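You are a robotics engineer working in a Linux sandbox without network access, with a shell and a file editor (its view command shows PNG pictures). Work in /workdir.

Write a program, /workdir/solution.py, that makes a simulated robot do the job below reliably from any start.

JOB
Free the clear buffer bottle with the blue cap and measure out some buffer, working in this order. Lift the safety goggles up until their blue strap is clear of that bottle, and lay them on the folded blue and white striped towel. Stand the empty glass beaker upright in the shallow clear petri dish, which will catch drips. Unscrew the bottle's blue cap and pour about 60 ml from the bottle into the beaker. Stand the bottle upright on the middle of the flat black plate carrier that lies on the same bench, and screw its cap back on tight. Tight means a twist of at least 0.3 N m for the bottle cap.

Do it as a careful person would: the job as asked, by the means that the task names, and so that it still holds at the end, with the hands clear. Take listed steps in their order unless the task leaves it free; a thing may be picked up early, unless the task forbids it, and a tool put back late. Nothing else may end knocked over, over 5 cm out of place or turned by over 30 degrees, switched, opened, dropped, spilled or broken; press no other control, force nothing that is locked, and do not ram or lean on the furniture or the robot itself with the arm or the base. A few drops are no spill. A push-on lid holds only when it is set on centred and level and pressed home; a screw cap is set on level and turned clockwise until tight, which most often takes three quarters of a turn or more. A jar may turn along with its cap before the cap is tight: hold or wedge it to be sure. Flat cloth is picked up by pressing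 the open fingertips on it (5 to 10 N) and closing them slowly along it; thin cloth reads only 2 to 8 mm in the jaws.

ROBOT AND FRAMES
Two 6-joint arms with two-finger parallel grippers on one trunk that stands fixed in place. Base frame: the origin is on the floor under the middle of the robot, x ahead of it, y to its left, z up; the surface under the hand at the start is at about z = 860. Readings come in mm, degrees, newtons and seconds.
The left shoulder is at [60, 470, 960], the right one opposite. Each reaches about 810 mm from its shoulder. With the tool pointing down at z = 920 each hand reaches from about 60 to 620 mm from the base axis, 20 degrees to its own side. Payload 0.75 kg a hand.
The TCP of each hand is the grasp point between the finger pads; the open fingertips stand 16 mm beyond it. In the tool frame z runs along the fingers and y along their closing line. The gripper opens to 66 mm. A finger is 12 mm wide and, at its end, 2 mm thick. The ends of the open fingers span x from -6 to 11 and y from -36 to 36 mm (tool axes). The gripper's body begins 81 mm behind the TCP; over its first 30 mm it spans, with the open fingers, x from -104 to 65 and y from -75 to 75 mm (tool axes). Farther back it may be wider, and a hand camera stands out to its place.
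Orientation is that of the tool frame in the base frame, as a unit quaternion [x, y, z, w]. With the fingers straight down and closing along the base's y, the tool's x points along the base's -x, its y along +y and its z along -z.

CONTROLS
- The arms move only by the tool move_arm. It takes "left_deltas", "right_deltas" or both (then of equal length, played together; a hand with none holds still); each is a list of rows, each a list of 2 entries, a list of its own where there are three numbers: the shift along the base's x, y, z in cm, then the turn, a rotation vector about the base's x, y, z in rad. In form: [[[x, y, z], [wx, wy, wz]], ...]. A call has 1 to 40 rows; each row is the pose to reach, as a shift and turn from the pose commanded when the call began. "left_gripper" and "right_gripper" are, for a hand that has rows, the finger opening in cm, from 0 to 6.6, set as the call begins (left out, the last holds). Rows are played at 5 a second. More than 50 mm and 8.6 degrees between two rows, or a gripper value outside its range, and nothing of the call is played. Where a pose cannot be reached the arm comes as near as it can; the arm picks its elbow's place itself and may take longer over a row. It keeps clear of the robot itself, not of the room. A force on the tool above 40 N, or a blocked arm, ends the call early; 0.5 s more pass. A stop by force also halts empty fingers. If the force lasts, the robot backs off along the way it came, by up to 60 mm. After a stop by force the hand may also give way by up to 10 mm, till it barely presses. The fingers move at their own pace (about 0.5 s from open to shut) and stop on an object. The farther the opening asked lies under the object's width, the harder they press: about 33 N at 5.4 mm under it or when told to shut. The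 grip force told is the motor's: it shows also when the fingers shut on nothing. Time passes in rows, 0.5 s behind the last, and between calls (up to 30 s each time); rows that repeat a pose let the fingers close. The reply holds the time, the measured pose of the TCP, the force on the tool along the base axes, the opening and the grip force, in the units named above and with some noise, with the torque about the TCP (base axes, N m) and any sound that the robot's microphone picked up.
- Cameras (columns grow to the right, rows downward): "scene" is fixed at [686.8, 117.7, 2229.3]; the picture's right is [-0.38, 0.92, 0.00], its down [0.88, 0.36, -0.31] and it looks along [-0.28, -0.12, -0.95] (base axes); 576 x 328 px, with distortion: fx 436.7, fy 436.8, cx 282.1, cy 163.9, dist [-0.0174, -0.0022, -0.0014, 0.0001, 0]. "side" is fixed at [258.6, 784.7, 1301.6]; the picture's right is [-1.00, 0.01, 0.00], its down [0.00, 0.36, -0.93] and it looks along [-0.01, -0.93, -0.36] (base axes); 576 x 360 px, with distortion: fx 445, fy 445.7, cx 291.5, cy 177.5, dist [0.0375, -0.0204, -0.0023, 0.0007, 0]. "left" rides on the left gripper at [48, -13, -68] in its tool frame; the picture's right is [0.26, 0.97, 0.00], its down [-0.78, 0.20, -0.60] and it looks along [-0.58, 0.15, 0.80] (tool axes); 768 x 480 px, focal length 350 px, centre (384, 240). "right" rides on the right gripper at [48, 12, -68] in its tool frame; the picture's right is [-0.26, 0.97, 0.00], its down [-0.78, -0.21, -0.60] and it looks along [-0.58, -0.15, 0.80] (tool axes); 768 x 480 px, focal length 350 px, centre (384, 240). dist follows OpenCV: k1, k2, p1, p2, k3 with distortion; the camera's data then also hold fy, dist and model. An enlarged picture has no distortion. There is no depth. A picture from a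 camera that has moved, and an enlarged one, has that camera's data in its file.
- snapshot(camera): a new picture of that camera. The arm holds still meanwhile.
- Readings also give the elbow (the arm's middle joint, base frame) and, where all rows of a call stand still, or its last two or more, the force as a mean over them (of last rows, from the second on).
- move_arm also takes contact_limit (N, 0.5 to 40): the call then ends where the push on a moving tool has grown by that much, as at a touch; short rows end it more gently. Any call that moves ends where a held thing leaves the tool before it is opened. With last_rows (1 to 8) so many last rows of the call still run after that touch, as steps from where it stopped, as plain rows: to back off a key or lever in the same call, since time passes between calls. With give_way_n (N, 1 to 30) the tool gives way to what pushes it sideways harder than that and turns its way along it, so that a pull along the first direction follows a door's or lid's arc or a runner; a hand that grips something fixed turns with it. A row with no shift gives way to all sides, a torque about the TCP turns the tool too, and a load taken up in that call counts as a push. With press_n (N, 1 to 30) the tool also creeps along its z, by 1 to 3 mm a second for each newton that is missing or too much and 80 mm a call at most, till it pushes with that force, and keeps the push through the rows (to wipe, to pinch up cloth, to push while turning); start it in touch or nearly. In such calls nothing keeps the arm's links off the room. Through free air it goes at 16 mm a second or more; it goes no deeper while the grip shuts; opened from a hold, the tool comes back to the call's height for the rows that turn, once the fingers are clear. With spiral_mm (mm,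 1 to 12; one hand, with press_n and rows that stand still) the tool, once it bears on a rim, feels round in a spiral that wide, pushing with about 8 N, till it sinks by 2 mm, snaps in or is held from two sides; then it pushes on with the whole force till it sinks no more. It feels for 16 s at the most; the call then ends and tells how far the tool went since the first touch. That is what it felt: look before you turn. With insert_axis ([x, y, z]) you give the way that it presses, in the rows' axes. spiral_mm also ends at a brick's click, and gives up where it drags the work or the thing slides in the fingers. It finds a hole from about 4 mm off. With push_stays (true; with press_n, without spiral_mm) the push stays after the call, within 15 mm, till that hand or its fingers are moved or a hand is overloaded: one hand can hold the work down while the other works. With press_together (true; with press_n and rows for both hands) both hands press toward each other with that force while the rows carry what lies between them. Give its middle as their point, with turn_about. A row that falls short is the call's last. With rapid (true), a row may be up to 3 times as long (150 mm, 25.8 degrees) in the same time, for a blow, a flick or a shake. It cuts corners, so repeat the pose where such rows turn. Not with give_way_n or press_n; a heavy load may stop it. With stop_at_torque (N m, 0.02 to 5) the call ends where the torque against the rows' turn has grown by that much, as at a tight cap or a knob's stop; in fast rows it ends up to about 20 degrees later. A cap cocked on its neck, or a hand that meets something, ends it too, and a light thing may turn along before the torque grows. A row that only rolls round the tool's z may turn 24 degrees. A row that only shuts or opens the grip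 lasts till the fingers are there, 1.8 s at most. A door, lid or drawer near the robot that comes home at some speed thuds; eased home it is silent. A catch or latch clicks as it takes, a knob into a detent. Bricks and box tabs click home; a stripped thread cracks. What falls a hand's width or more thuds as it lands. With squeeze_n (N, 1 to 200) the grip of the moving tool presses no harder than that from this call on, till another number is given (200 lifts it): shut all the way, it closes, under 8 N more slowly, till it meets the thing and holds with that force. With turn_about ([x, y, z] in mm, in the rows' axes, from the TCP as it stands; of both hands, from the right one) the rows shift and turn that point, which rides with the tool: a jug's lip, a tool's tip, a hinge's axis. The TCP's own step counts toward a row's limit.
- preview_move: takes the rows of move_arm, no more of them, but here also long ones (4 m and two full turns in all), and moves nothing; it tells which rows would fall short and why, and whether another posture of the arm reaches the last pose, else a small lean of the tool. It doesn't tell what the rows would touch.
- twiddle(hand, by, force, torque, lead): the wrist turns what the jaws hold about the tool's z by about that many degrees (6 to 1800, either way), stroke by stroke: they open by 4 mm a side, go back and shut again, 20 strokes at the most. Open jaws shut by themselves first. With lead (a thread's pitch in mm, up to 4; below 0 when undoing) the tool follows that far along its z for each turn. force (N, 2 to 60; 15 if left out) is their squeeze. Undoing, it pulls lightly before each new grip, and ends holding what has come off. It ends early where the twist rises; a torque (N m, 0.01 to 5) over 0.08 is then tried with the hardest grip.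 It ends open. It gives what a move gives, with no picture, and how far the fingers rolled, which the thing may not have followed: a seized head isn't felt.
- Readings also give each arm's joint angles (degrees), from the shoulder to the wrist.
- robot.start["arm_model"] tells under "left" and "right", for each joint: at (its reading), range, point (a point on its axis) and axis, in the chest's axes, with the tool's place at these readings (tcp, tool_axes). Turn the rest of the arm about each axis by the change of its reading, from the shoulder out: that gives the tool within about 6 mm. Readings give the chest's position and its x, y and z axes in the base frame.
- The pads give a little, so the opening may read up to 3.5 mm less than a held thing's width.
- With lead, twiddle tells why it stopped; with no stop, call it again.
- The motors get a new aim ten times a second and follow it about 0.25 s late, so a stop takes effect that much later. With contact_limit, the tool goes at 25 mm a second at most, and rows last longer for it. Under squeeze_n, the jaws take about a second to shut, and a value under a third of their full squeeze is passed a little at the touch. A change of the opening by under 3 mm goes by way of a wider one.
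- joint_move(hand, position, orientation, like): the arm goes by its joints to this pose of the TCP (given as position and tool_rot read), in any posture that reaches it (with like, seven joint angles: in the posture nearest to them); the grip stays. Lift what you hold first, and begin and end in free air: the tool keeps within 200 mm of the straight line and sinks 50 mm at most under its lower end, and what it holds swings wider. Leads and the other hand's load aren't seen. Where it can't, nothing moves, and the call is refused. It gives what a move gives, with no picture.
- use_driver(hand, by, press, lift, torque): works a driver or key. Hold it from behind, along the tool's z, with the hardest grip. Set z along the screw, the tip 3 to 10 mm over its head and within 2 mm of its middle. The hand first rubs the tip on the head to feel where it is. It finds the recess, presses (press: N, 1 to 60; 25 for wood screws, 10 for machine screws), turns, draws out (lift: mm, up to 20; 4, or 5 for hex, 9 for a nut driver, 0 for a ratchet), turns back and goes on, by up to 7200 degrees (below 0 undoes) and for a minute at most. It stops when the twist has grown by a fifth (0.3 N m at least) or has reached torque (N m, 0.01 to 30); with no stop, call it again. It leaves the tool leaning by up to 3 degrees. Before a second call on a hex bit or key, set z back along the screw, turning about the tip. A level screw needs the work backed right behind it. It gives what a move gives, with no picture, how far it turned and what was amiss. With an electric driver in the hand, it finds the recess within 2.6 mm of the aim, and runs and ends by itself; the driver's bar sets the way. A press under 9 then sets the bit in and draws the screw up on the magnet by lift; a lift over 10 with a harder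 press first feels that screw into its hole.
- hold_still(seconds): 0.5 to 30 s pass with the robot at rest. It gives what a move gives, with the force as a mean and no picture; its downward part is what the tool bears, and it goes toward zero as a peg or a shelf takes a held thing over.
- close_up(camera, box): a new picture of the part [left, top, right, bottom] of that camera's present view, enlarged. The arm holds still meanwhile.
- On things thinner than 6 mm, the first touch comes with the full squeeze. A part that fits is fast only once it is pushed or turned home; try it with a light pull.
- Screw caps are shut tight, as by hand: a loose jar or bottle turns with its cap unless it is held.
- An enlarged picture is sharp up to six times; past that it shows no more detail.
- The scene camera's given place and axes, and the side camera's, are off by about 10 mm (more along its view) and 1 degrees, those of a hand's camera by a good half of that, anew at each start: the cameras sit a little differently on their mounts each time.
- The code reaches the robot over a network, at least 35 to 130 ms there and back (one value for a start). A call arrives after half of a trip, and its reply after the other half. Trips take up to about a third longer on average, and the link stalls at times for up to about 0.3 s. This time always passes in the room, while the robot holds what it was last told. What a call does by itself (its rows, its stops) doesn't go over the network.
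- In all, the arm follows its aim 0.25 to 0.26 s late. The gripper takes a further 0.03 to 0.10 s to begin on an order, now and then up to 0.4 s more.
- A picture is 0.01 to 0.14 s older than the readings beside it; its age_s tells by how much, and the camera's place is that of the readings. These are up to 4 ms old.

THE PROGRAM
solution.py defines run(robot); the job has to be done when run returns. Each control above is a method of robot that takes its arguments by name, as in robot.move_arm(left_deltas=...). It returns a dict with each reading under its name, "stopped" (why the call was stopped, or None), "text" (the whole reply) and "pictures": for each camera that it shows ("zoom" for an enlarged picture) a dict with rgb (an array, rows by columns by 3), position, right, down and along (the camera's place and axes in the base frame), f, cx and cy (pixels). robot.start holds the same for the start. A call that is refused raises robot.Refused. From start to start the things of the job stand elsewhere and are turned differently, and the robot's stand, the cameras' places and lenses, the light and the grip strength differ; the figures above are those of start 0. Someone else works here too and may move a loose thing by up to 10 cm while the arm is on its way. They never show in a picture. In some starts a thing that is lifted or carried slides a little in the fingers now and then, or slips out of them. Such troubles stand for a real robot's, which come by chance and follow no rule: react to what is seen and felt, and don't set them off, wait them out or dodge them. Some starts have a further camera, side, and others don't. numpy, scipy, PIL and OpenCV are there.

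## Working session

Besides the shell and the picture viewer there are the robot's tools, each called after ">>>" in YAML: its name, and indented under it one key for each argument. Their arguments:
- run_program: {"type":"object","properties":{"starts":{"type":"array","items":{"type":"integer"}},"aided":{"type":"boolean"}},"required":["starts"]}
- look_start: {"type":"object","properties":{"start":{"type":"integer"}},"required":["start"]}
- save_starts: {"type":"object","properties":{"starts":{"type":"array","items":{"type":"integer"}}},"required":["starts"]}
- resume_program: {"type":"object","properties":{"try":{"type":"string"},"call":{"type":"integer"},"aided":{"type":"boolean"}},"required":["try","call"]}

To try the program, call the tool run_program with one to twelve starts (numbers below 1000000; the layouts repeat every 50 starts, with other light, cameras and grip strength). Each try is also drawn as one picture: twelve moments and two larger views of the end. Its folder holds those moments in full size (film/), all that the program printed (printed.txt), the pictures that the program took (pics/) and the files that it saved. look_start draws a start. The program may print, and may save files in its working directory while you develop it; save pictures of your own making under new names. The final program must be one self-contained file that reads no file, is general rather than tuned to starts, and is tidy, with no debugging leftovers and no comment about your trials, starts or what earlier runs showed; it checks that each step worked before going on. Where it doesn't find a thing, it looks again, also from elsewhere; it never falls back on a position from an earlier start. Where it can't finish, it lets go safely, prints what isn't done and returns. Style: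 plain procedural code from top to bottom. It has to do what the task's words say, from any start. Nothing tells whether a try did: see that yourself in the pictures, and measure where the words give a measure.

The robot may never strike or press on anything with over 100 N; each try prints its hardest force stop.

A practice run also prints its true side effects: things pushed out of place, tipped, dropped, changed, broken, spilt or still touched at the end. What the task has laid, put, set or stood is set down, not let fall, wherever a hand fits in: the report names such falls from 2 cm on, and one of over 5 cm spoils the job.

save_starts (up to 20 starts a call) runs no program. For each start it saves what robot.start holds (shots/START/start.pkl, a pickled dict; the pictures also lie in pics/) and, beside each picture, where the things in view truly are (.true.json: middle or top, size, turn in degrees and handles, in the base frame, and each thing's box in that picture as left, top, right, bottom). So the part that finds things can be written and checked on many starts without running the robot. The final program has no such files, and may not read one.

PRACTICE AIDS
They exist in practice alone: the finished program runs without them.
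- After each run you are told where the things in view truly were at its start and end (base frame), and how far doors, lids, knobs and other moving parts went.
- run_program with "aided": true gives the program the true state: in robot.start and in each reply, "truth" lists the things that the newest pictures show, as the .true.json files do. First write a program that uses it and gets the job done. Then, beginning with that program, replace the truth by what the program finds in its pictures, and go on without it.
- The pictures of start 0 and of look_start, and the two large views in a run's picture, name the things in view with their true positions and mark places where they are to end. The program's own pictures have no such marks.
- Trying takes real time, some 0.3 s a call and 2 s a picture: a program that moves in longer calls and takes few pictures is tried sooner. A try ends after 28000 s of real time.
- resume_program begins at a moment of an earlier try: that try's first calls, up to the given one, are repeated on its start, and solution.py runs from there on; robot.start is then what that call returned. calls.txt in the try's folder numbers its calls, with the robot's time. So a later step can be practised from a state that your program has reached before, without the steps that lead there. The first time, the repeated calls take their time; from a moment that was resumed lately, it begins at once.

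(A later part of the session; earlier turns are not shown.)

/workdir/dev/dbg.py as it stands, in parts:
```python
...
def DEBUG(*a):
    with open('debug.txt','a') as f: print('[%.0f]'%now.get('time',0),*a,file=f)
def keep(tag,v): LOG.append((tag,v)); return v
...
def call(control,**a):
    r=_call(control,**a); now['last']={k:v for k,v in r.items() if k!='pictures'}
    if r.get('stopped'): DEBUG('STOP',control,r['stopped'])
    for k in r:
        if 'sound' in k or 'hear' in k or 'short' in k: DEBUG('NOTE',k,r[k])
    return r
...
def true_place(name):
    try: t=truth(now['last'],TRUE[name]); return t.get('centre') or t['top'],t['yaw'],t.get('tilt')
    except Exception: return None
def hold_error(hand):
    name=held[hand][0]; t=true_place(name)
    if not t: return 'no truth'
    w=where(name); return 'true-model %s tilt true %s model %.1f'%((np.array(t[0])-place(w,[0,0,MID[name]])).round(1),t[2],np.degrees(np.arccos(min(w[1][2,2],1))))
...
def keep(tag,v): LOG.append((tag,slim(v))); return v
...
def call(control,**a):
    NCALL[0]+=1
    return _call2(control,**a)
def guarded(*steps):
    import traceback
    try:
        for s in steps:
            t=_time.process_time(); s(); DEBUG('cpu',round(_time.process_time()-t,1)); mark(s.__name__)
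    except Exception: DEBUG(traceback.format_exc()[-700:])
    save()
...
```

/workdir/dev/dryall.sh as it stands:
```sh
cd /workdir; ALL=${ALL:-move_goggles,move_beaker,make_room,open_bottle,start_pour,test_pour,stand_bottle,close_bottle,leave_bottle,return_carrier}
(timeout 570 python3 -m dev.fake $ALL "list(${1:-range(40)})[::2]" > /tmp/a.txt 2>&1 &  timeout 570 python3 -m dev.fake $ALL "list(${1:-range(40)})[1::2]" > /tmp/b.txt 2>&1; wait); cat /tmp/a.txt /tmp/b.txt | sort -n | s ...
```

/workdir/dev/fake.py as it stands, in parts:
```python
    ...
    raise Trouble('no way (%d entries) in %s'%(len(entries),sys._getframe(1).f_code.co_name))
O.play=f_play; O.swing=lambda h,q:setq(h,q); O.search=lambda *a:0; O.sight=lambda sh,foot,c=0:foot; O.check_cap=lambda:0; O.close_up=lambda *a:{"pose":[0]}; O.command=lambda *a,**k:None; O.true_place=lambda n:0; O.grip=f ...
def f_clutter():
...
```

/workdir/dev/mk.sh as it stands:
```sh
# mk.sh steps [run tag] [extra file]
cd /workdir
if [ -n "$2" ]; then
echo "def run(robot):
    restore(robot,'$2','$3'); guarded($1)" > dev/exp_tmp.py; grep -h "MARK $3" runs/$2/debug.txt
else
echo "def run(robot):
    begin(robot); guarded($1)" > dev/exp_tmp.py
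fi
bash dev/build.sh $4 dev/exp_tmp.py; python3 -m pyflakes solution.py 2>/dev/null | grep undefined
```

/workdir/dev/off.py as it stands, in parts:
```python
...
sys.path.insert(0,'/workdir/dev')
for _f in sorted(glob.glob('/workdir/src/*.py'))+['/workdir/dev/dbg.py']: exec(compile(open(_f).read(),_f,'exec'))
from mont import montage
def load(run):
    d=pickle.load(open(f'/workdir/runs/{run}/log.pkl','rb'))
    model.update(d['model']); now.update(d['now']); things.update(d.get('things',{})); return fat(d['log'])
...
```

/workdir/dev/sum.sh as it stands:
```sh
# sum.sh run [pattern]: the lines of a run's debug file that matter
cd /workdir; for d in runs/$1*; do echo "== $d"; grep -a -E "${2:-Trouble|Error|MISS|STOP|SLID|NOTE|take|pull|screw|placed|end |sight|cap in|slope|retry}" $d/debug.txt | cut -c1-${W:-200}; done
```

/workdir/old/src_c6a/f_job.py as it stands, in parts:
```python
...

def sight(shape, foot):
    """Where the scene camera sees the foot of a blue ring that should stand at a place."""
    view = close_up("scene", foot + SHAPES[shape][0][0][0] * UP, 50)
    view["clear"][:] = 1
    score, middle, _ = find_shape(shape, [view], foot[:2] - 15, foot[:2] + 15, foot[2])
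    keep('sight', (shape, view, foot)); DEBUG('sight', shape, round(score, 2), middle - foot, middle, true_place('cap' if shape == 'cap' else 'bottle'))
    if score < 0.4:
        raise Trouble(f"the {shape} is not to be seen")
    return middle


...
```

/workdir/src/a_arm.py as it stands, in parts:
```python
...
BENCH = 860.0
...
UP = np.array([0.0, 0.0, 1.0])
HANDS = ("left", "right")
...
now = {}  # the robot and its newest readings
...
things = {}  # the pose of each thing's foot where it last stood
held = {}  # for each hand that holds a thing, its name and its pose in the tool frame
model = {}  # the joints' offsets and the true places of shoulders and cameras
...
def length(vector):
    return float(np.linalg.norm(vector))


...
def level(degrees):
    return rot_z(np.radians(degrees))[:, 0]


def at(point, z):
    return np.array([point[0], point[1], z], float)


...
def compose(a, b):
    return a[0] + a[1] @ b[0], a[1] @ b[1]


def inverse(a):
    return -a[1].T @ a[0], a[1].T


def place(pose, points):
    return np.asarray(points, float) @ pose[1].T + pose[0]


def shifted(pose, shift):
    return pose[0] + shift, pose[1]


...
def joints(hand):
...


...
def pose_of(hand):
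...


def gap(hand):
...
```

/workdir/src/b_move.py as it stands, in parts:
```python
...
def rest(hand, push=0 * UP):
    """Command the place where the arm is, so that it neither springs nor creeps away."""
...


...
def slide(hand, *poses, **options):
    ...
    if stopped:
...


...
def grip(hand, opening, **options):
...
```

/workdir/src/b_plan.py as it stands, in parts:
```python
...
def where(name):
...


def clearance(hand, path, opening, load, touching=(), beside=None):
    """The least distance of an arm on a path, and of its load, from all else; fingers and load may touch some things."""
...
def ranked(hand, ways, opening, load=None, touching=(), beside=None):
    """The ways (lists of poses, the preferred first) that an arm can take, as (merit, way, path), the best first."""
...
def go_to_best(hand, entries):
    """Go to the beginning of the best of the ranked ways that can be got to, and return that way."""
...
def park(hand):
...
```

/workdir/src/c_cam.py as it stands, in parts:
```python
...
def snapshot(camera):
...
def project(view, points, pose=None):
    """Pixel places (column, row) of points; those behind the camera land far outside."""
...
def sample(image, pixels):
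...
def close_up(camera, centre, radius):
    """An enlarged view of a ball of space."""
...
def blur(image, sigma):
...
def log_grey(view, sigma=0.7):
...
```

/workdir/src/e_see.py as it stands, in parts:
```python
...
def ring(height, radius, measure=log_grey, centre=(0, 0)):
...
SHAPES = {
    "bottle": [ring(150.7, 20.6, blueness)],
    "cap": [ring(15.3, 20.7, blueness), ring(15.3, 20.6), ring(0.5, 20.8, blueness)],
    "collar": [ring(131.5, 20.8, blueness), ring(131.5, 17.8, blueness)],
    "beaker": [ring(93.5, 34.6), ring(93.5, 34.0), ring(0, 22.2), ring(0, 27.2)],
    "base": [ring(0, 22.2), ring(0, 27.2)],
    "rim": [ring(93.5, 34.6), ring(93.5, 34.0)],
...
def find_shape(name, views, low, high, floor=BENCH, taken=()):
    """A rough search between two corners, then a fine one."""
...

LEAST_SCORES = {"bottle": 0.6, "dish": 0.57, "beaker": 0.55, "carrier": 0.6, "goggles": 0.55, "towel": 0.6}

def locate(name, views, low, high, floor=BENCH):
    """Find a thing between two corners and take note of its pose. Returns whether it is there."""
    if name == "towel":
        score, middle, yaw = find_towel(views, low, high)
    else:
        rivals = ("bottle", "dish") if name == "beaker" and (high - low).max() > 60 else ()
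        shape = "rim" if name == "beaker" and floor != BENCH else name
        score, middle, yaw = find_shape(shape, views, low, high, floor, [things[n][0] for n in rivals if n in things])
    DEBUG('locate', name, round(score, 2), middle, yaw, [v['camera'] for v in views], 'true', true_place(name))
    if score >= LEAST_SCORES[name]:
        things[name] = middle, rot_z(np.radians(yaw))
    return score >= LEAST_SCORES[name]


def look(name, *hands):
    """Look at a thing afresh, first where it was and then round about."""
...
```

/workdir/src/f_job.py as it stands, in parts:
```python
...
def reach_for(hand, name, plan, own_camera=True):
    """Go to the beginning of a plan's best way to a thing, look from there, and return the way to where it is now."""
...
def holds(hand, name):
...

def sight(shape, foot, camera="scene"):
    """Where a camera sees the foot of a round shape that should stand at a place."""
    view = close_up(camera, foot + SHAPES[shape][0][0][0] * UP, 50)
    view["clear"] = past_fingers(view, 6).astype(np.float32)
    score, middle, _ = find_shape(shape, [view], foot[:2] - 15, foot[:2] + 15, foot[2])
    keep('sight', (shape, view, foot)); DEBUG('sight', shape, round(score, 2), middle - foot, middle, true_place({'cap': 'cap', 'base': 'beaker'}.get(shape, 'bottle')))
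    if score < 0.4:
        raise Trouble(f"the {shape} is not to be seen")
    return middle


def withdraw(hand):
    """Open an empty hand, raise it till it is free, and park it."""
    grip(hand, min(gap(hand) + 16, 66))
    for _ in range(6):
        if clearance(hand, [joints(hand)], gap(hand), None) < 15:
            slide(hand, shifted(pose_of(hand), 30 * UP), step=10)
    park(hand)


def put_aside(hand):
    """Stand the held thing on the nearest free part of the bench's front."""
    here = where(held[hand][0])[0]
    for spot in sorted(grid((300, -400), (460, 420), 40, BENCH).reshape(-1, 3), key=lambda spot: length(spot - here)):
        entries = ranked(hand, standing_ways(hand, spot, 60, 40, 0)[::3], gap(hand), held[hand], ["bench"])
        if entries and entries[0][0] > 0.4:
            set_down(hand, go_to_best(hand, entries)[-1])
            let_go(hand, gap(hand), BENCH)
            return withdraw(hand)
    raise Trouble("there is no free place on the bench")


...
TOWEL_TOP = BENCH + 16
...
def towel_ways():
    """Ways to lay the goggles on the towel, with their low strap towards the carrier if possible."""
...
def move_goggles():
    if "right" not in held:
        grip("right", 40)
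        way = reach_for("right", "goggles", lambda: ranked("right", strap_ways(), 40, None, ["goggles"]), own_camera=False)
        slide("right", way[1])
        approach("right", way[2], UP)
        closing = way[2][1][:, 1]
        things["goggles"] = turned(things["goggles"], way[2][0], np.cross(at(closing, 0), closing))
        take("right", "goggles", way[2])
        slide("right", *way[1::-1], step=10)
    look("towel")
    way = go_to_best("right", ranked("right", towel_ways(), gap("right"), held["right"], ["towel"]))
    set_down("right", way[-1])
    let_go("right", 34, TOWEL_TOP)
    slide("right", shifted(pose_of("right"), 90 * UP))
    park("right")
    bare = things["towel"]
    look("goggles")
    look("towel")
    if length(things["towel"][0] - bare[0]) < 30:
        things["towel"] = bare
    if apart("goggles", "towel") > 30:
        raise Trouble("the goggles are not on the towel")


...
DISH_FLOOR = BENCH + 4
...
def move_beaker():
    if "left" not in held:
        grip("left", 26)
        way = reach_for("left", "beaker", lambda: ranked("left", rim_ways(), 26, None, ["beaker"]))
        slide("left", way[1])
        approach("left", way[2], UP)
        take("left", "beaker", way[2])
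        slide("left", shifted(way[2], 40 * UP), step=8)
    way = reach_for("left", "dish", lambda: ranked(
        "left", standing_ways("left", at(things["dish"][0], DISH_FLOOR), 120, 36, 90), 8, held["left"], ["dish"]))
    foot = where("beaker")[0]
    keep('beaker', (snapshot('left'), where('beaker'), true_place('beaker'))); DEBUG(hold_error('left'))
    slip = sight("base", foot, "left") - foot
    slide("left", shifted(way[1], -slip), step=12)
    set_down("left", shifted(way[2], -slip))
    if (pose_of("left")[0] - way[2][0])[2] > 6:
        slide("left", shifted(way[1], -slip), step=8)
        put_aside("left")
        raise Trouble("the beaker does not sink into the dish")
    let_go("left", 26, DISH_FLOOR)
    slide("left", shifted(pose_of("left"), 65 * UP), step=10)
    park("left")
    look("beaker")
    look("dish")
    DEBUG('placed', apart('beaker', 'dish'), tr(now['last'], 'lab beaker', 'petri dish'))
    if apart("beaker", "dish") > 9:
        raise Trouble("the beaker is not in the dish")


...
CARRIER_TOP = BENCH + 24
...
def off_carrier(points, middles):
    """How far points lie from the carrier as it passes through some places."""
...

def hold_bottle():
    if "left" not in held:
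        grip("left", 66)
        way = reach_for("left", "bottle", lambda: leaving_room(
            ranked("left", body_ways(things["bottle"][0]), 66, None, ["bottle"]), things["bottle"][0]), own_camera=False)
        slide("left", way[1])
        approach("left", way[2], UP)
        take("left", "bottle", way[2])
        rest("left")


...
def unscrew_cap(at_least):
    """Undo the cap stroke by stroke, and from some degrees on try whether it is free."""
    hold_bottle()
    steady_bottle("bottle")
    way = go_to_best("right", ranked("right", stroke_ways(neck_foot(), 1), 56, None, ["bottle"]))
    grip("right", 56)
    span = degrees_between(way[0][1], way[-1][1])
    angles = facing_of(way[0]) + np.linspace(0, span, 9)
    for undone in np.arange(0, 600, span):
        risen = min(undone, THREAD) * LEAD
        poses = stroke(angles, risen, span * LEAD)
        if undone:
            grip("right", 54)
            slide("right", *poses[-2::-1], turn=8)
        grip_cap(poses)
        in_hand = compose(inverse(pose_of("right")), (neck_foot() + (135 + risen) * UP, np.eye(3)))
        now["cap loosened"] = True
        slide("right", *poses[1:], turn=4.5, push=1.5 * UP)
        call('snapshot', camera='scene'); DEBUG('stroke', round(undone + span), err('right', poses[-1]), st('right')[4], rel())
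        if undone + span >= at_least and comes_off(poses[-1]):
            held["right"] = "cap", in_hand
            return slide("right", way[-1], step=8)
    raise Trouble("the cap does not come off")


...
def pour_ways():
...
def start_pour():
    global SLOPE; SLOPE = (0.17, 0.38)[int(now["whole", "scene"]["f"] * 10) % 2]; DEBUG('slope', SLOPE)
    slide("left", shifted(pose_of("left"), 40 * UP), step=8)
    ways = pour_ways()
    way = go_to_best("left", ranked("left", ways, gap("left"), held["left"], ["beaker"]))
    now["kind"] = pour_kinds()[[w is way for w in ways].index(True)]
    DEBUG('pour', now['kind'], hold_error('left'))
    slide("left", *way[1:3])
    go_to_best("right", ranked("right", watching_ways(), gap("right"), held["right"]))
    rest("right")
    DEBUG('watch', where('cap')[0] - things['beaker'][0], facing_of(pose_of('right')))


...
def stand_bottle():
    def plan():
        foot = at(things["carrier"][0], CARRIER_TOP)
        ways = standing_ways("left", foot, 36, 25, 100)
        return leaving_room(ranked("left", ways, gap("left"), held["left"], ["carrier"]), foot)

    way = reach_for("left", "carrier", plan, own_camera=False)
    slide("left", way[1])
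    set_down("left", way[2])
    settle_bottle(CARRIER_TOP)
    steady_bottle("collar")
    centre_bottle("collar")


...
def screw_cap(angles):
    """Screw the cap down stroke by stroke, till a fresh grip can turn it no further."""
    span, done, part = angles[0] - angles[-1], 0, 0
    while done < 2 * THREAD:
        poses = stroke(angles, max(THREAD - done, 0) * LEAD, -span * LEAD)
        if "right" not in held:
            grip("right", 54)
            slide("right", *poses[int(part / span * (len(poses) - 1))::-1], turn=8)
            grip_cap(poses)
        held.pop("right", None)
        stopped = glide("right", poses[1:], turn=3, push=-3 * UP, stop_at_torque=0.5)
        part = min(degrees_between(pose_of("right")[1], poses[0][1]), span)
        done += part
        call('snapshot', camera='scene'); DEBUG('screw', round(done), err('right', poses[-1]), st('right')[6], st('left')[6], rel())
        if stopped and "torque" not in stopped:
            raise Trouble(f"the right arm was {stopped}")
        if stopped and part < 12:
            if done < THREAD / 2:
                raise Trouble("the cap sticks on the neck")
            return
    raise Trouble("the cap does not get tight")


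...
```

View /tmp/m.png

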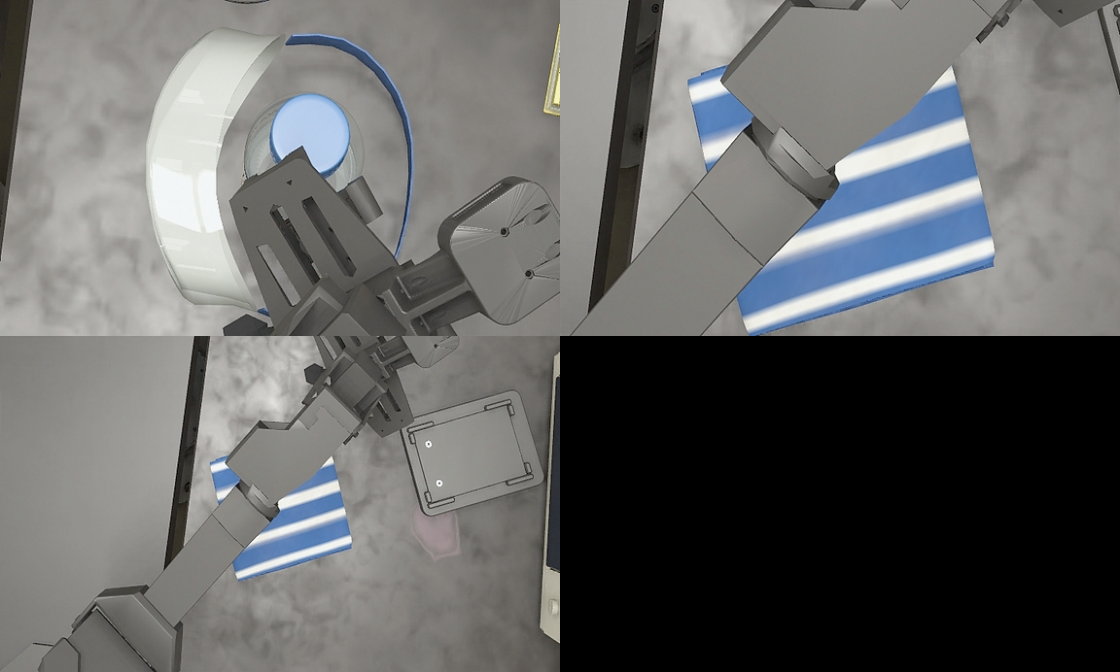

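```bash
cd /workdir && cat > dev/ed.py <<'E'
class Ed:
    def __init__(s,f): s.f=f; s.s=open(f).read()
    def rep(s,a,b):
        assert a in s.s,a
        s.s=s.s.replace(a,b,1); return s
    def between(s,a,b,new):
        i=s.s.index(a); j=s.s.index(b,i) if b else len(s.s)
        s.s=s.s[:i]+new+s.s[j:]; return s
    def save(s): open(s.f,'w').write(s.s)
E
python3 - <<'E'
from dev.ed import Ed
e=Ed('src/f_job.py')
e.rep('''    look("towel")
    way = go_to_best("right", ranked("right", towel_ways()''','''    way = go_to_best("right", ranked("right", towel_ways()''')
e.between('def withdraw','def put_aside','''def rise(hand):
    """Raise a hand till it and its load are clear of everything."""
    for _ in range(6):
        if clearance(hand, [joints(hand)], gap(hand), held.get(hand)) < 15:
            slide(hand, shifted(pose_of(hand), 30 * UP), step=8)


def withdraw(hand):
    grip(hand, min(gap(hand) + 16, 66))
    rise(hand)
    park(hand)


''')
e.rep('''    slide("left", shifted(pose_of("left"), 40 * UP), step=8)
    ways = pour_ways()''','''    hold_bottle()
    look("beaker")
    rise("left")
    ways = pour_ways()''')
e.rep('''    way = reach_for("left", "carrier", plan, own_camera=False)
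''','''    hold_bottle()
    rise("left")
    way = reach_for("left", "carrier", plan, own_camera=False)
''')
e.s+='''

def floor_under(point):
    if off_carrier(point[None], things["carrier"][0])[0] < -10:
        return CARRIER_TOP
    near = {name: length((point - things[name][0])[:2]) for name in ("towel", "dish")}
    return TOWEL_TOP if near["towel"] < 70 else DISH_FLOOR if near["dish"] < 15 else BENCH


def recover():
    """Take note of what has left the fingers, take the hands away, and find the things anew."""
    call("hold_still", seconds=1.5)
    for hand in HANDS[::-1]:
        rest(hand)
        if hand in held and not holds(hand, held[hand][0]):
            name = held[hand][0]
            foot = where(name)[0]
            things[name] = at(foot, floor_under(foot)), np.eye(3)
            del held[hand]
            DEBUG('lost', name, foot, true_place(name))
        if hand not in held:
            withdraw(hand)
        elif held[hand][0] != "bottle":
            rise(hand)
    for name in set(things) - {name for name, _ in held.values()}:
        try:
            look(name)
        except Trouble as trouble:
            DEBUG('retry', trouble)


def attempt(step):
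    for trial in range(4):
        try:
            if trial:
                recover()
            step()
            return True
        except (Trouble, now["robot"].Refused) as trouble:
            DEBUG('retry', step.__name__, trouble)
    return False
'''
e.save()
e=Ed('src/e_see.py')
e.rep('''        shape = "rim" if name == "beaker" and floor != BENCH else name
''','''        shape = "rim" if name == "beaker" and floor != BENCH else "collar" if name == "bottle" and now.get("open") else name
''').save()
e=Ed('src/f_job.py')
e.rep('''            held["right"] = "cap", in_hand
''','''            held["right"], now["open"] = ("cap", in_hand), True
''').rep('''        held.pop("right", None)
''','''        held.pop("right", None)
        now["open"] = False
''').save()
e=Ed('dev/dbg.py')
e.rep("t=_time.process_time(); s(); DEBUG","t=_time.process_time(); assert attempt(s); DEBUG").save()
E
bash dev/dryall.sh "[0,38]"; bash dev/mk.sh move_goggles,move_beaker,make_room,open_bottle,start_pour,test_pour,stand_bottle,close_bottle,leave_bottle,return_carrier 037_start38 prepare
```

```text
0 10s 297s spot [-15 -15] goal [-60   0]|bott .74|make .97|carr .99|unsc .59 e.9|star .83|star 1.00|carr .63 e.8|set_ .69 e.9|carr 1.00
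38 6s 243s spot [ 15 -45] goal [0 0]|bott .33|make .58|unsc .44 e.6|star .80 e.9|star 1.00|carr .47 e.7|set_ .42 e.8
[58] MARK prepare call 57
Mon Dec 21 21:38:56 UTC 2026
```

>>> resume_program:
  try: "037_start38"
  call: 57
  aided: true

```text
start 38: the program ran to its end; ended at 169 s after 81 calls; force stops 0; side effects: beaker is still touched; picture: runs/038_start38/film.png
truly, at the start (base frame, mm): safety goggles middle [365.0, 100.0, 897.0], turned -90.0 degrees; blotting towel top [327.0, -160.0, 876.0], turned 111.0 degrees; lab beaker middle [229.0, 365.0, 907.0], turned 100.0 degrees; petri dish top [329.0, 248.0, 864.0], turned 1.0 degrees; buffer bottle middle [375.0, 100.0, 934.0], turned -90.0 degrees; bench carrier top [569.0, -69.0, 884.0], turned -69.0 degrees; bottle cap middle [375.0, 100.0, 1003.0], turned -90.0 degrees; petri dish middle [329.0, 248.0, 867.0], turned 1.0 degrees; teaching block middle [550.0, -560.0, 877.0], turned -82.0 degrees; plate lid middle [570.0, 220.0, 872.0], turned -6.0 degrees; plate nest middle [570.0, 410.0, 872.0], turned -90.0 degrees; blotting towel middle [327.0, -160.0, 868.0], turned 111.0 degrees; microplate middle [570.0, 220.0, 867.0], turned -6.0 degrees; incubator door middle [728.0, -477.0, 1034.0], turned to 0.0 degrees (shut 0.0, open 115.0)
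truly, at the end (base frame, mm): safety goggles middle [328.0, -156.0, 914.0], turned -71.0 degrees; blotting towel top [327.0, -160.0, 876.0], turned 111.0 degrees; lab beaker middle [263.0, 303.0, 950.0], turned 96.0 degrees; petri dish top [329.0, 248.0, 864.0], turned 1.0 degrees; buffer bottle middle [376.0, 100.0, 934.0], turned -91.0 degrees; bench carrier top [569.0, -69.0, 884.0], turned -69.0 degrees; petri dish middle [329.0, 248.0, 867.0], turned 1.0 degrees; bottle cap middle [376.0, 100.0, 1003.0], turned -91.0 degrees; plate nest middle [570.0, 410.0, 872.0], turned -90.0 degrees; plate lid middle [570.0, 220.0, 872.0], turned -6.0 degrees; microplate middle [570.0, 220.0, 867.0], turned -6.0 degrees; microplate middle [580.0, 570.0, 867.0], turned -95.0 degrees
truly, parts that move: incubator door turns from 0 (shut) to 115 (open) degrees: 0 at the start, 0 to 0 on the way, 0 at the end; barcode scan key slides from 0 (shut) to 3 (open) mm: -0 at the start, -0 to -0 on the way, -0 at the end; bench plate reader open key slides from 0 (shut) to 3 (open) mm: -0 at the start, -0 to -0 on the way, -0 at the end; bench plate reader read key slides from 0 (shut) to 3 (open) mm: -0 at the start, -0 to -0 on the way, -0 at the end; bench plate reader tray slides from 0 (shut) to 190 (open) mm: 0 at the start, 0 to 0 on the way, 0 at the end; dispenser wash key slides from 0 (shut) to 3 (open) mm: -0 at the start, -0 to -0 on the way, -0 at the end; dispenser fill key slides from 0 (shut) to 3 (open) mm: -0 at the start, -0 to -0 on the way, -0 at the end; incubator heat key slides from 0 (shut) to 3 (open) mm: -0 at the start, -0 to -0 on the way, -0 at the end
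```

```bash
cd /workdir && cut -c1-170 runs/038_start38/debug.txt | head -44; python3 -m dev.v9 038_start38 beaker,sight "[0,1,2,3]" 800
```

```text
[81] locate goggles 0.8 [363.73 101.61 860.  ] 355.0 ['scene'] true ([365.0, 100.0, 897.0], -90.0, 1)
[90] take goggles 4.7 [-0.3 -1.  -2.9  0.2  0.   0.2] true-model [2.4 2.8 2.4] tilt true 16 model 14.3
[109] over [-0.9  0.5  4.1  0.2 -0.1  0. ] true-model [1.4 3.  2.9] tilt true 6 model 0.3
[111] down [-0.6 -1.8 -2.   0.   0.6 -0.5] true-model [2.6 3.6 5.2] tilt true 6 model 0.6
[120] locate goggles 0.82 [ 326.29 -156.81  876.  ] 17.0 ['scene'] true ([328.0, -156.0, 914.0], -71.0, 0)
[120] locate towel 0.61 [ 347.92 -155.78  860.  ] -69.44395446777344 ['scene'] true None
[120] locate towel 0.64 [ 347.91 -153.98  860.  ] -66.80140686035156 ['scene'] true None
[120] cpu 1.9
[120] MARK move_goggles call 80
[127] locate beaker 0.75 [227.54 365.92 860.  ] 0.0 ['left', 'scene'] true ([229.0, 365.0, 907.0], 100.0, 0)
[135] take beaker 1.9 [-0.1  0.8 -0.6 -0.  -0.3  0.3] true-model [ 4.1 -1.5  0.5] tilt true 0 model 0.0
[138] locate dish 0.9 [327.96 247.02 860.  ] 0.0 ['left', 'scene'] true ([329.0, 248.0, 867.0], 1.0, 0)
[138] true-model [ 3.6 -1.1  0.3] tilt true 1 model 0.8
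[138] sight base 0.24 [  7.97 -17.67   0.  ] [265.76 288.69 896.19] ([262.0, 304.0, 944.0], 96.0, 1)
[138] retry move_beaker the base is not to be seen
[145] locate carrier 0.89 [568.37 -69.94 860.  ] 21.0 ['scene'] true ([569.0, -69.0, 884.0], -69.0, None)
[145] locate dish 0.9 [327.88 247.11 860.  ] 0.0 ['scene'] true ([329.0, 248.0, 867.0], 1.0, 0)
[145] locate goggles 0.82 [ 326.46 -157.13  876.  ] 17.0 ['scene'] true ([328.0, -156.0, 914.0], -71.0, 0)
[145] locate bottle 0.94 [374.93  99.21 860.  ] 0.0 ['scene'] true ([376.0, 100.0, 934.0], -91.0, 0)
[145] locate towel 0.61 [ 347.92 -155.78  860.  ] -69.44395446777344 ['scene'] true None
[145] locate towel 0.64 [ 347.76 -153.61  860.  ] -66.80140686035156 ['scene'] true None
[148] locate dish 0.88 [327.83 247.26 860.  ] 0.0 ['left', 'scene'] true ([329.0, 248.0, 867.0], 1.0, 0)
[148] true-model [ 3.  -2.1 -0.4] tilt true 1 model 0.7
[148] sight base 0.21 [11.99 -9.47  0.  ] [271.42 295.27 902.86] ([262.0, 303.0, 950.0], 95.0, 1)
[148] retry move_beaker the base is not to be seen
[155] locate carrier 0.9 [568.36 -69.93 860.  ] 21.0 ['scene'] true ([569.0, -69.0, 884.0], -69.0, None)
[155] locate dish 0.91 [327.93 247.06 860.  ] 0.0 ['scene'] true ([329.0, 248.0, 867.0], 1.0, 0)
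[155] locate goggles 0.82 [ 326.47 -156.79  876.  ] 17.0 ['scene'] true ([328.0, -156.0, 914.0], -71.0, 0)
[155] locate bottle 0.93 [374.9   99.22 860.  ] 0.0 ['scene'] true ([376.0, 100.0, 934.0], -91.0, 0)
[155] locate towel 0.62 [ 347.31 -152.99  860.  ] -68.19859313964844 ['scene'] true None
[159] locate dish 0.9 [328.05 247.08 860.  ] 0.0 ['left', 'scene'] true ([329.0, 248.0, 867.0], 1.0, 0)
[159] true-model [ 3.7 -1.3  0.1] tilt true 1 model 0.5
[159] sight base 0.22 [  6.17 -12.53   0.  ] [264.14 293.   898.41] ([262.0, 304.0, 946.0], 96.0, 1)
[159] retry move_beaker the base is not to be seen
[164] locate carrier 0.9 [568.36 -69.93 860.  ] 21.0 ['scene'] true ([569.0, -69.0, 884.0], -69.0, None)
[164] locate dish 0.91 [327.94 247.12 860.  ] 0.0 ['scene'] true ([329.0, 248.0, 867.0], 1.0, 0)
[164] locate goggles 0.82 [ 326.47 -157.14  876.  ] 17.0 ['scene'] true ([328.0, -156.0, 914.0], -71.0, 0)
[164] locate bottle 0.93 [374.9   99.22 860.  ] 0.0 ['scene'] true ([376.0, 100.0, 934.0], -91.0, 0)
[164] locate towel 0.61 [ 346.84 -152.44  860.  ] -70.01689910888672 ['scene'] true None
[168] locate dish 0.88 [327.81 247.3  860.  ] 0.0 ['left', 'scene'] true ([329.0, 248.0, 867.0], 1.0, 0)
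[168] true-model [ 3.5 -1.9  0. ] tilt true 1 model 0.4
[168] sight base 0.21 [12.26 -9.53  0.  ] [272.03 295.24 902.48] ([263.0, 303.0, 950.0], 96.0, 1)
[168] retry move_beaker the base is not to be seen
[168] Traceback (most recent call last):
```

View /tmp/m.png

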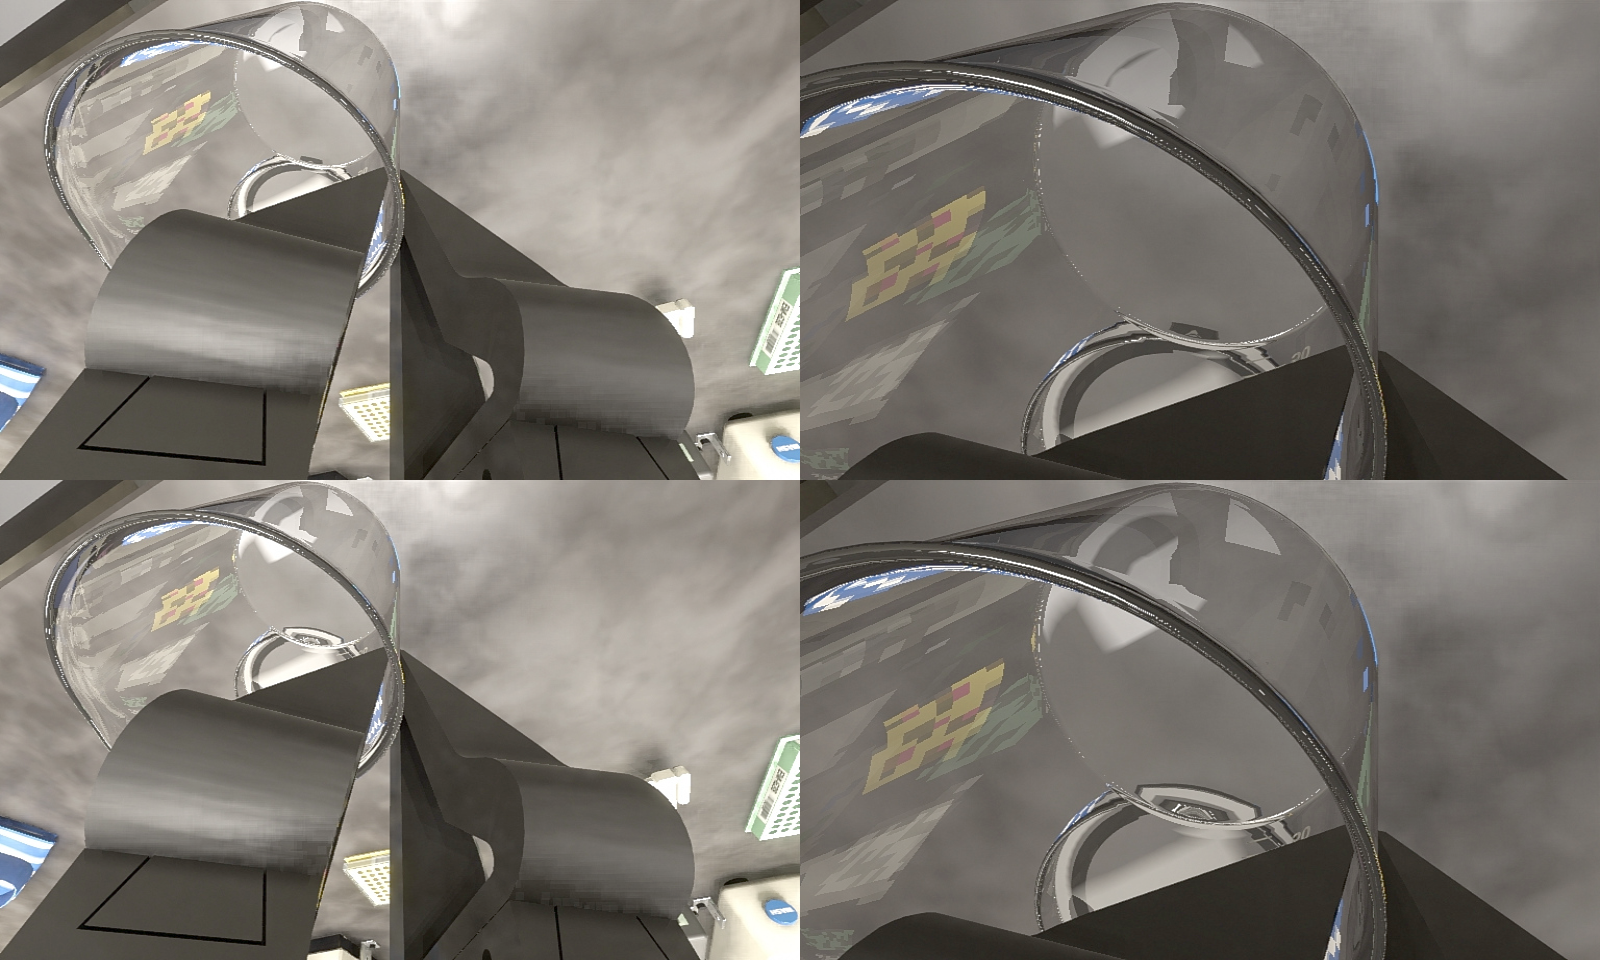

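```bash
cd /workdir && cat > dev/x.py <<'E'
from dev.off import *
def beaker_in_hand(view, hold, R=34.0, Z=1.5, verbose=False):
    camera=model['left','camera']
    dy,dx=np.gradient(log_grey(view,0.8))
    dx2,dy2,dxy=(blur(p,1.0) for p in(dx*dx,dy*dy,dx*dy))
    field=np.dstack([dx2-dy2,2*dxy])/(dx2+dy2+0.02**2)[...,None]*view['clear'][...,None]
    circle=np.array([level(a) for a in range(0,361,4)])
    rings=place(hold,np.array([34.4*circle+93.5*UP,R*circle+Z*UP]))
    tries=np.array(list(itertools.product(np.arange(-8,8.1,1),np.arange(-3,3.1,1.),np.arange(-4,10.1,1),np.arange(-15,15.1,.75))))
    sc=[]
    for part in np.array_split(tries,20):
        axes=Rotation.from_euler('y',part[:,3:],degrees=True).as_matrix()
        px=project(view,np.einsum('nij,ekj->neki',axes,rings)+part[:,None,None,:3],camera)
        t=np.diff(px[...,0]+1j*px[...,1]); f=sample(field,px)[:,:,1:]
        sc.append((-(f[...,0]-1j*f[...,1])*(t/abs(t))**2).real.mean(2))
    sc=np.vstack(sc); k=sc.sum(1).argmax()
    return tries[k],sc[k]
for run,idx in(('038_start38',(0,1)),):
    L=[x for t,x in load(run) if t=='beaker']
    for i in idx:
        v,w,t=L[i]; tp=compose(v['pose'],inverse(model['left','camera'])); hold=compose(inverse(tp),w)
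        for R,Z in((33,2),(34,1.5),(32.5,0),(33.5,3)): print(run,R,Z,*beaker_in_hand(v,hold,R,Z))
        foot=w[0]
        for R in(32,33,34): SHAPES['b']=[ring(1.5,R)]; r=find_shape('b',[v],foot[:2]-15,foot[:2]+15,foot[2]); print(' flat',R,round(r[0],2),r[1]-foot)
E
time timeout 500 python3 -m dev.x
```

```text
038_start38 33 2 [-1.  2. -1.  0.] [0.33 0.53]
038_start38 34 1.5 [-2.  1.  3.  0.] [0.34 0.49]
038_start38 32.5 0 [-1.  2. -4.  0.] [0.37 0.49]
038_start38 33.5 3 [-3.    1.    4.    0.75] [0.32 0.53]
 flat 32 0.49 [2.25 1.11 0.  ]
 flat 33 0.58 [2.06 0.56 0.  ]
 flat 34 0.56 [3.12 0.49 0.  ]
038_start38 33 2 [ 0.  2. -4.  0.] [0.39 0.46]
038_start38 34 1.5 [-2.  2.  1.  0.] [0.34 0.45]
038_start38 32.5 0 [ 0.  2. -4.  0.] [0.39 0.44]
038_start38 33.5 3 [-1.  1.  1.  0.] [0.36 0.47]
 flat 32 0.41 [2.1  3.04 0.  ]
 flat 33 0.55 [2.58 1.17 0.  ]
 flat 34 0.56 [3.52 0.87 0.  ]
real	0m26.406s
user	0m26.158s
sys	0m1.340s
```

```bash
cd /workdir && python3 - <<'E'
from dev.ed import Ed
e=Ed('src/f_job.py')
e.between('def sight(','    keep(','''def sight(shape, foot):
    """Where the scene camera sees the foot of a blue ring that should stand at a place."""
    view = close_up("scene", foot + SHAPES[shape][0][0][0] * UP, 50)
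    view["clear"][:] = 1
    score, middle, _ = find_shape(shape, [view], foot[:2] - 15, foot[:2] + 15, foot[2])
''')
e.between("    keep('beaker', (snap",'    slide("left", shifted(way[1], -slip)','''    score, seen, _ = find_shape("base", [keep('beaker', snapshot("left"))], foot[:2] - 15, foot[:2] + 15, foot[2])
    slip = (seen - foot) * (score > 0.4)
    DEBUG('sight base', score, seen - foot, hold_error('left'))
''')
e.rep('''    for name in set(things) - {name for name, _ in held.values()}:''','''    for name in set(things) - {"towel"} - {name for name, _ in held.values()}:''')
e.rep('bare[0]) < 30:','bare[0]) < 35:')
e.save()
Ed('src/e_see.py').rep('"base": [ring(0, 22.2), ring(0, 27.2)]','"base": [ring(1.5, 33.3)]').rep('"towel": 0.6}','"towel": 0.35}').save()
Ed('dev/fake.py').rep('O.check_cap=','O.find_shape=lambda *a:(0,0,0); O.check_cap=').save()
E
bash dev/dryall.sh "[0,38]"; bash dev/mk.sh move_beaker,make_room,open_bottle,start_pour,test_pour,stand_bottle,close_bottle,leave_bottle,return_carrier 038_start38 move_goggles
```

```text
0 9s 297s spot [-15 -15] goal [-60   0]|bott .74|make .97|carr .99|unsc .59 e.9|star .83|star 1.00|carr .63 e.8|set_ .69 e.9|carr 1.00
38 5s 243s spot [ 15 -45] goal [0 0]|bott .33|make .58|unsc .44 e.6|star .80 e.9|star 1.00|carr .47 e.7|set_ .42 e.8
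[120] MARK move_goggles call 80
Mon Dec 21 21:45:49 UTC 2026
```

>>> resume_program:
  try: "038_start38"
  call: 80
  aided: true

```text
start 38: the program ran to its end; ended at 603 s after 259 calls; force stops 0; side effects: none; picture: runs/039_start38/film.png
truly, at the start (base frame, mm): safety goggles middle [365.0, 100.0, 897.0], turned -90.0 degrees; blotting towel top [327.0, -160.0, 876.0], turned 111.0 degrees; lab beaker middle [229.0, 365.0, 907.0], turned 100.0 degrees; petri dish top [329.0, 248.0, 864.0], turned 1.0 degrees; buffer bottle middle [375.0, 100.0, 934.0], turned -90.0 degrees; bench carrier top [569.0, -69.0, 884.0], turned -69.0 degrees; bottle cap middle [375.0, 100.0, 1003.0], turned -90.0 degrees; petri dish middle [329.0, 248.0, 867.0], turned 1.0 degrees; teaching block middle [550.0, -560.0, 877.0], turned -82.0 degrees; plate lid middle [570.0, 220.0, 872.0], turned -6.0 degrees; plate nest middle [570.0, 410.0, 872.0], turned -90.0 degrees; blotting towel middle [327.0, -160.0, 868.0], turned 111.0 degrees; microplate middle [570.0, 220.0, 867.0], turned -6.0 degrees; incubator door middle [728.0, -477.0, 1034.0], turned to 0.0 degrees (shut 0.0, open 115.0)
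truly, at the end (base frame, mm): safety goggles middle [326.0, -154.0, 914.0], turned -72.0 degrees; blotting towel top [327.0, -160.0, 876.0], turned 111.0 degrees; lab beaker middle [329.0, 245.0, 911.0], turned 96.0 degrees; petri dish top [329.0, 248.0, 864.0], turned 1.0 degrees; buffer bottle middle [568.0, -67.0, 958.0], turned -140.0 degrees; bench carrier top [569.0, -69.0, 884.0], turned -69.0 degrees
truly, parts that move: incubator door turns from 0 (shut) to 115 (open) degrees: 0 at the start, 0 to 0 on the way, 0 at the end; bench plate reader open key slides from 0 (shut) to 3 (open) mm: -0 at the start, -0 to -0 on the way, -0 at the end; bench plate reader read key slides from 0 (shut) to 3 (open) mm: -0 at the start, -0 to -0 on the way, -0 at the end; bench plate reader tray slides from 0 (shut) to 190 (open) mm: 0 at the start, 0 to 0 on the way, 0 at the end; barcode scan key slides from 0 (shut) to 3 (open) mm: -0 at the start, -0 to -0 on the way, -0 at the end
```

```bash
cd /workdir && W=170 bash dev/sum.sh 039
```

```text
== runs/039_start38
[134] take beaker 2.2 [-0.5 -0.5 -0.8  0.4  0.1 -0.5] true-model [ 2.9 -1.4  0.5] tilt true 0 model 0.0
[138] sight base 0.5712358951568604 [2.6  0.66 0.  ] true-model [ 4.2 -1.5 -0.7] tilt true 1 model 0.9
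[155] placed 1.7651445958305954 [('lab beaker', [329.0, 245.0, 911.0], 96.0, 0, [864.0, 959.0])]
[188] take bottle 58.9 [ 0.6  1.7 -0.4  0.4 -0.4 -0.1] true-model [ 0.4  1.7 -0. ] tilt true 0 model 0.0
[204] take bottle 58.9 [ 0.1 -0.   0.1  0.1 -0.1  0.1] true-model [ 1.   1.7 -0. ] tilt true 0 model 0.0
[205] sight bottle 0.97 [0.44 0.79 0.  ] [405.67  57.23 860.  ] ([406.0, 58.0, 934.0], -123.0, 0)
[287] pull [ 0.26 -0.14 11.91] [-20.0, -16.6, -4.6]
[301] slope 0.17
[318] SLID cap [-0. -4.  1.] tilt off 1 z 1149.0 gap 40.4
[400] SLID cap [ 0.  4. -0.] tilt off 1 z 1146.0 gap 40.6
[425] take bottle 58.8 [-0. -0.  0. -0.  0. -0.] true-model [0.8 1.4 0. ] tilt true 0 model 0.0
[426] sight collar 0.91 [-0.63 -0.26  0.  ] [568.8  -68.66 884.  ] ([570.0, -67.0, 958.0], -140.0, 0)
[426] cap in hand 0.87 [0.5 0.8 1.2] 3 true-model [ 2.7 -0.3 -0.7] tilt true 59 model 60.8
[437] SLID cap [ 1. -3.  1.] tilt off -3 z 1072.0 gap 40.6
[439] cap in hand 0.84 [-1.3  0.   0.9] 5 true-model [ 1.5  0.1 -0.5] tilt true 4 model 4.5
[442] cap in hand 0.85 [ 0.   0.  -0.4] 0 true-model [ 0.9  1.1 -1.1] tilt true 1 model 0.8
[446] sight cap 0.82 [ 1.06 -1.61  0.  ] [ 569.27  -70.57 1039.21] ([570.0, -69.0, 1046.0], 134.0, 1)
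[452] sight cap 0.81 [0.49 0.53 0.  ] [ 568.64  -69.27 1038.73] ([568.0, -68.0, 1046.0], 134.0, 1)
[458] sight cap 0.82 [-0.26  0.1   0.  ] [ 569.41  -70.61 1037.88] ([569.0, -69.0, 1045.0], 133.0, 1)
[464] sight cap 0.82 [-0.72 -0.26  0.  ] [ 569.6   -67.15 1038.94] ([570.0, -65.0, 1046.0], 134.0, 0)
[473] screw 36 [-0.6 -1.   0.8  0.1 -0.2 -0.1] [-0.35, 0.36, 0.02] [0.13, 0.05, 0.02] cap-b [-1.  0. 72.] 238 tilt 0 0 b [570.0, -67.0, 958.0] -140
[486] screw 72 [-0.9 -0.2  0.6  0.4  0.  -0.2] [-0.23, 0.35, 0.04] [0.07, 0.0, 0.02] cap-b [ 0.  0. 72.] 201 tilt 0 0 b [569.0, -68.0, 958.0] -140
[498] screw 108 [-0.5  0.5  1.2 -0.1  0.2  0.2] [-0.04, 0.14, 0.04] [0.03, 0.04, 0.02] cap-b [ 1.  0. 71.] 167 tilt 0 0 b [569.0, -67.0, 958.0] -140
[508] screw 144 [-1.1 -0.2 -0.9  0.2  0.1 -0.1] [0.24, -0.25, 0.03] [0.04, -0.01, 0.03] cap-b [ 0.  0. 71.] 131 tilt 0 0 b [570.0, -67.0, 958.0] -140
[519] screw 180 [-0.6  0.4 -1.2 -0.1  0.5  0.1] [-0.06, 0.26, 0.03] [-0.02, 0.0, 0.06] cap-b [ 0.  0. 71.] 96 tilt 0 0 b [570.0, -67.0, 958.0] -140
[531] screw 216 [-0.9  0.   0.4  0.2  0.1  0. ] [-0.2, 0.35, 0.04] [0.08, -0.05, 0.0] cap-b [ 0.  0. 70.] 59 tilt 0 0 b [569.0, -67.0, 958.0] -140
[543] screw 251 [-1.  -0.8  0.7 -0.4 -0.1  0.6] [-0.27, 0.24, 0.24] [0.04, 0.02, -0.02] cap-b [ 0. -1. 70.] 24 tilt 0 0 b [568.0, -68.0, 958.0] -140
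[555] STOP move_arm stopped in row 13 (right hand): the torque grew by the amount asked; the commanded pose is now the measured one
[555] MISS right (4.285956570924095, 13.034016811305086) [38.35 25.7  76.61 -0.23 20.9   0.23]
[555] screw 274 [-3.1 -2.3  1.8 -0.8 -0.6 13. ] [-0.01, -0.4, -0.73] [0.13, -0.03, 0.25] cap-b [-1. -1. 69.] 5 tilt 1 1 b [566.0, -70.0, 959.0] -141
[568] screw 309 [-1.1  0.1 -3.3 -0.8 -0.9  1.4] [0.3, -0.19, 0.82] [0.08, -0.16, -0.38] cap-b [-2. -2. 69.] 3 tilt 2 2 b [559.0, -76.0, 959.0] -142
[576] STOP move_arm stopped in row 3 (right hand): the torque grew by the amount asked; the commanded pose is now the measured one
[576] MISS right (1.3779161585972715, 35.06832089293161) [38.35 25.72 76.66 -0.23 20.82  0.23]
[576] screw 310 [ 0.3 -0.5  1.2 -0.4 -0.2 35.1] [-0.19, -0.44, -0.79] [0.09, 0.01, 0.25] cap-b [ 0. -1. 70.] 4 tilt 1 1 b [567.0, -69.0, 958.0] -140
[587] sight bottle 0.97 [ 0.92 -0.6   0.  ] [566.59 -72.08 884.  ] ([567.0, -69.0, 959.0], -140.0, 1)
```

```bash
cd /workdir && W=190 bash dev/sum.sh 039 "neck|sight c|tilt \["; python3 -m dev.v9 039_start38 whole,pour,sight "[1,2,7,9,10,11,12,13,15]"
```

```text
== runs/039_start38
[337] tilt [-1.2 -0.5  1.6] [ 92.36  63.27 934.58] true-model [-0.2  0.8  0.4] tilt true 60 model 60.2
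[342] tilt [-1.4 -0.1  2.5] [ 92.25  63.38 935.07] true-model [0.2 0.8 1.2] tilt true 68 model 68.2
[347] tilt [-1.5 -0.2  2.2] [ 92.24  63.39 935.46] true-model [0.4 0.1 1.3] tilt true 74 model 73.6
[352] tilt [-1.1 -0.3  2.3] [ 92.25  63.49 935.76] true-model [0.  0.3 1. ] tilt true 78 model 77.7
[357] tilt [-1.1 -0.3  2.5] [ 91.83  63.6  935.96] true-model [0.  0.4 0.7] tilt true 80 model 79.9
[362] tilt [-1.1 -0.3  2.6] [ 91.83  63.61 936.16] true-model [0.  0.5 1.6] tilt true 81 model 81.0
[366] tilt [-1.1 -0.4  3.1] [ 91.84  63.61 936.35] true-model [0.1 0.6 0.9] tilt true 83 model 83.0
[371] tilt [-1.1 -0.5  3.2] [ 91.95  63.61 936.65] true-model [0.1 0.8 0.8] tilt true 84 model 83.7
[376] tilt [-1.1 -0.5  3.2] [ 91.95  63.61 936.75] true-model [0.1 0.8 1.7] tilt true 85 model 85.1
[382] tilt [-0.9  0.1  3.2] [ 91.93  63.61 936.94] true-model [0.5 0.4 0.8] tilt true 62 model 62.0
[426] sight collar 0.91 [-0.63 -0.26  0.  ] [568.8  -68.66 884.  ] ([570.0, -67.0, 958.0], -140.0, 0)
[446] sight cap 0.82 [ 1.06 -1.61  0.  ] [ 569.27  -70.57 1039.21] ([570.0, -69.0, 1046.0], 134.0, 1)
[447] over neck [0. 0. 0.] [ -0.67  -0.35 150.52] cap-b [-2.  0. 84.] 274 tilt 0 1 b [570.0, -67.0, 958.0] -140
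[449]   on neck [ -0.85  -0.07 148.66] cap-b [-2.  0. 82.] 274 tilt 0 0 b [570.0, -67.0, 958.0] -140 [1.9, 1.2, 8.1]
[452] sight cap 0.81 [0.49 0.53 0.  ] [ 568.64  -69.27 1038.73] ([568.0, -68.0, 1046.0], 134.0, 1)
[453] over neck [-0.  0.  0.] [ -0.95   1.23 151.73] cap-b [-3.  1. 85.] 274 tilt 0 0 b [570.0, -67.0, 958.0] -140
[456]   on neck [ -0.37   0.28 148.64] cap-b [-2.  1. 82.] 274 tilt 0 0 b [570.0, -67.0, 958.0] -140 [16.4, 9.5, 12.6]
[458] sight cap 0.82 [-0.26  0.1   0.  ] [ 569.41  -70.61 1037.88] ([569.0, -69.0, 1045.0], 133.0, 1)
[460] over neck [ 0.07 -0.75  0.  ] [ -1.94  -0.51 151.48] cap-b [-3. -1. 85.] 274 tilt 0 1 b [570.0, -67.0, 958.0] -140
[462]   on neck [ -1.73  -0.23 148.92] cap-b [-3.  0. 82.] 274 tilt 1 0 b [571.0, -66.0, 958.0] -140 [12.6, 5.9, 14.0]
[464] sight cap 0.82 [-0.72 -0.26  0.  ] [ 569.6   -67.15 1038.94] ([570.0, -65.0, 1046.0], 134.0, 0)
[466] over neck [0.65 0.84 0.  ] [  0.34   0.48 151.86] cap-b [ 0.  1. 85.] 274 tilt 0 0 b [570.0, -67.0, 958.0] -140
[468]   on neck [  0.59  -0.22 139.05] cap-b [ 0.  0. 73.] 274 tilt 0 0 b [571.0, -66.0, 958.0] -140 [11.6, 4.0, 11.1]
[469]   in neck [  0.71  -0.19 139.16] cap-b [ 0.  0. 73.] 274 tilt 0 0 b [570.0, -66.0, 958.0] -140 [22.0, 10.5, 7.9]
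```

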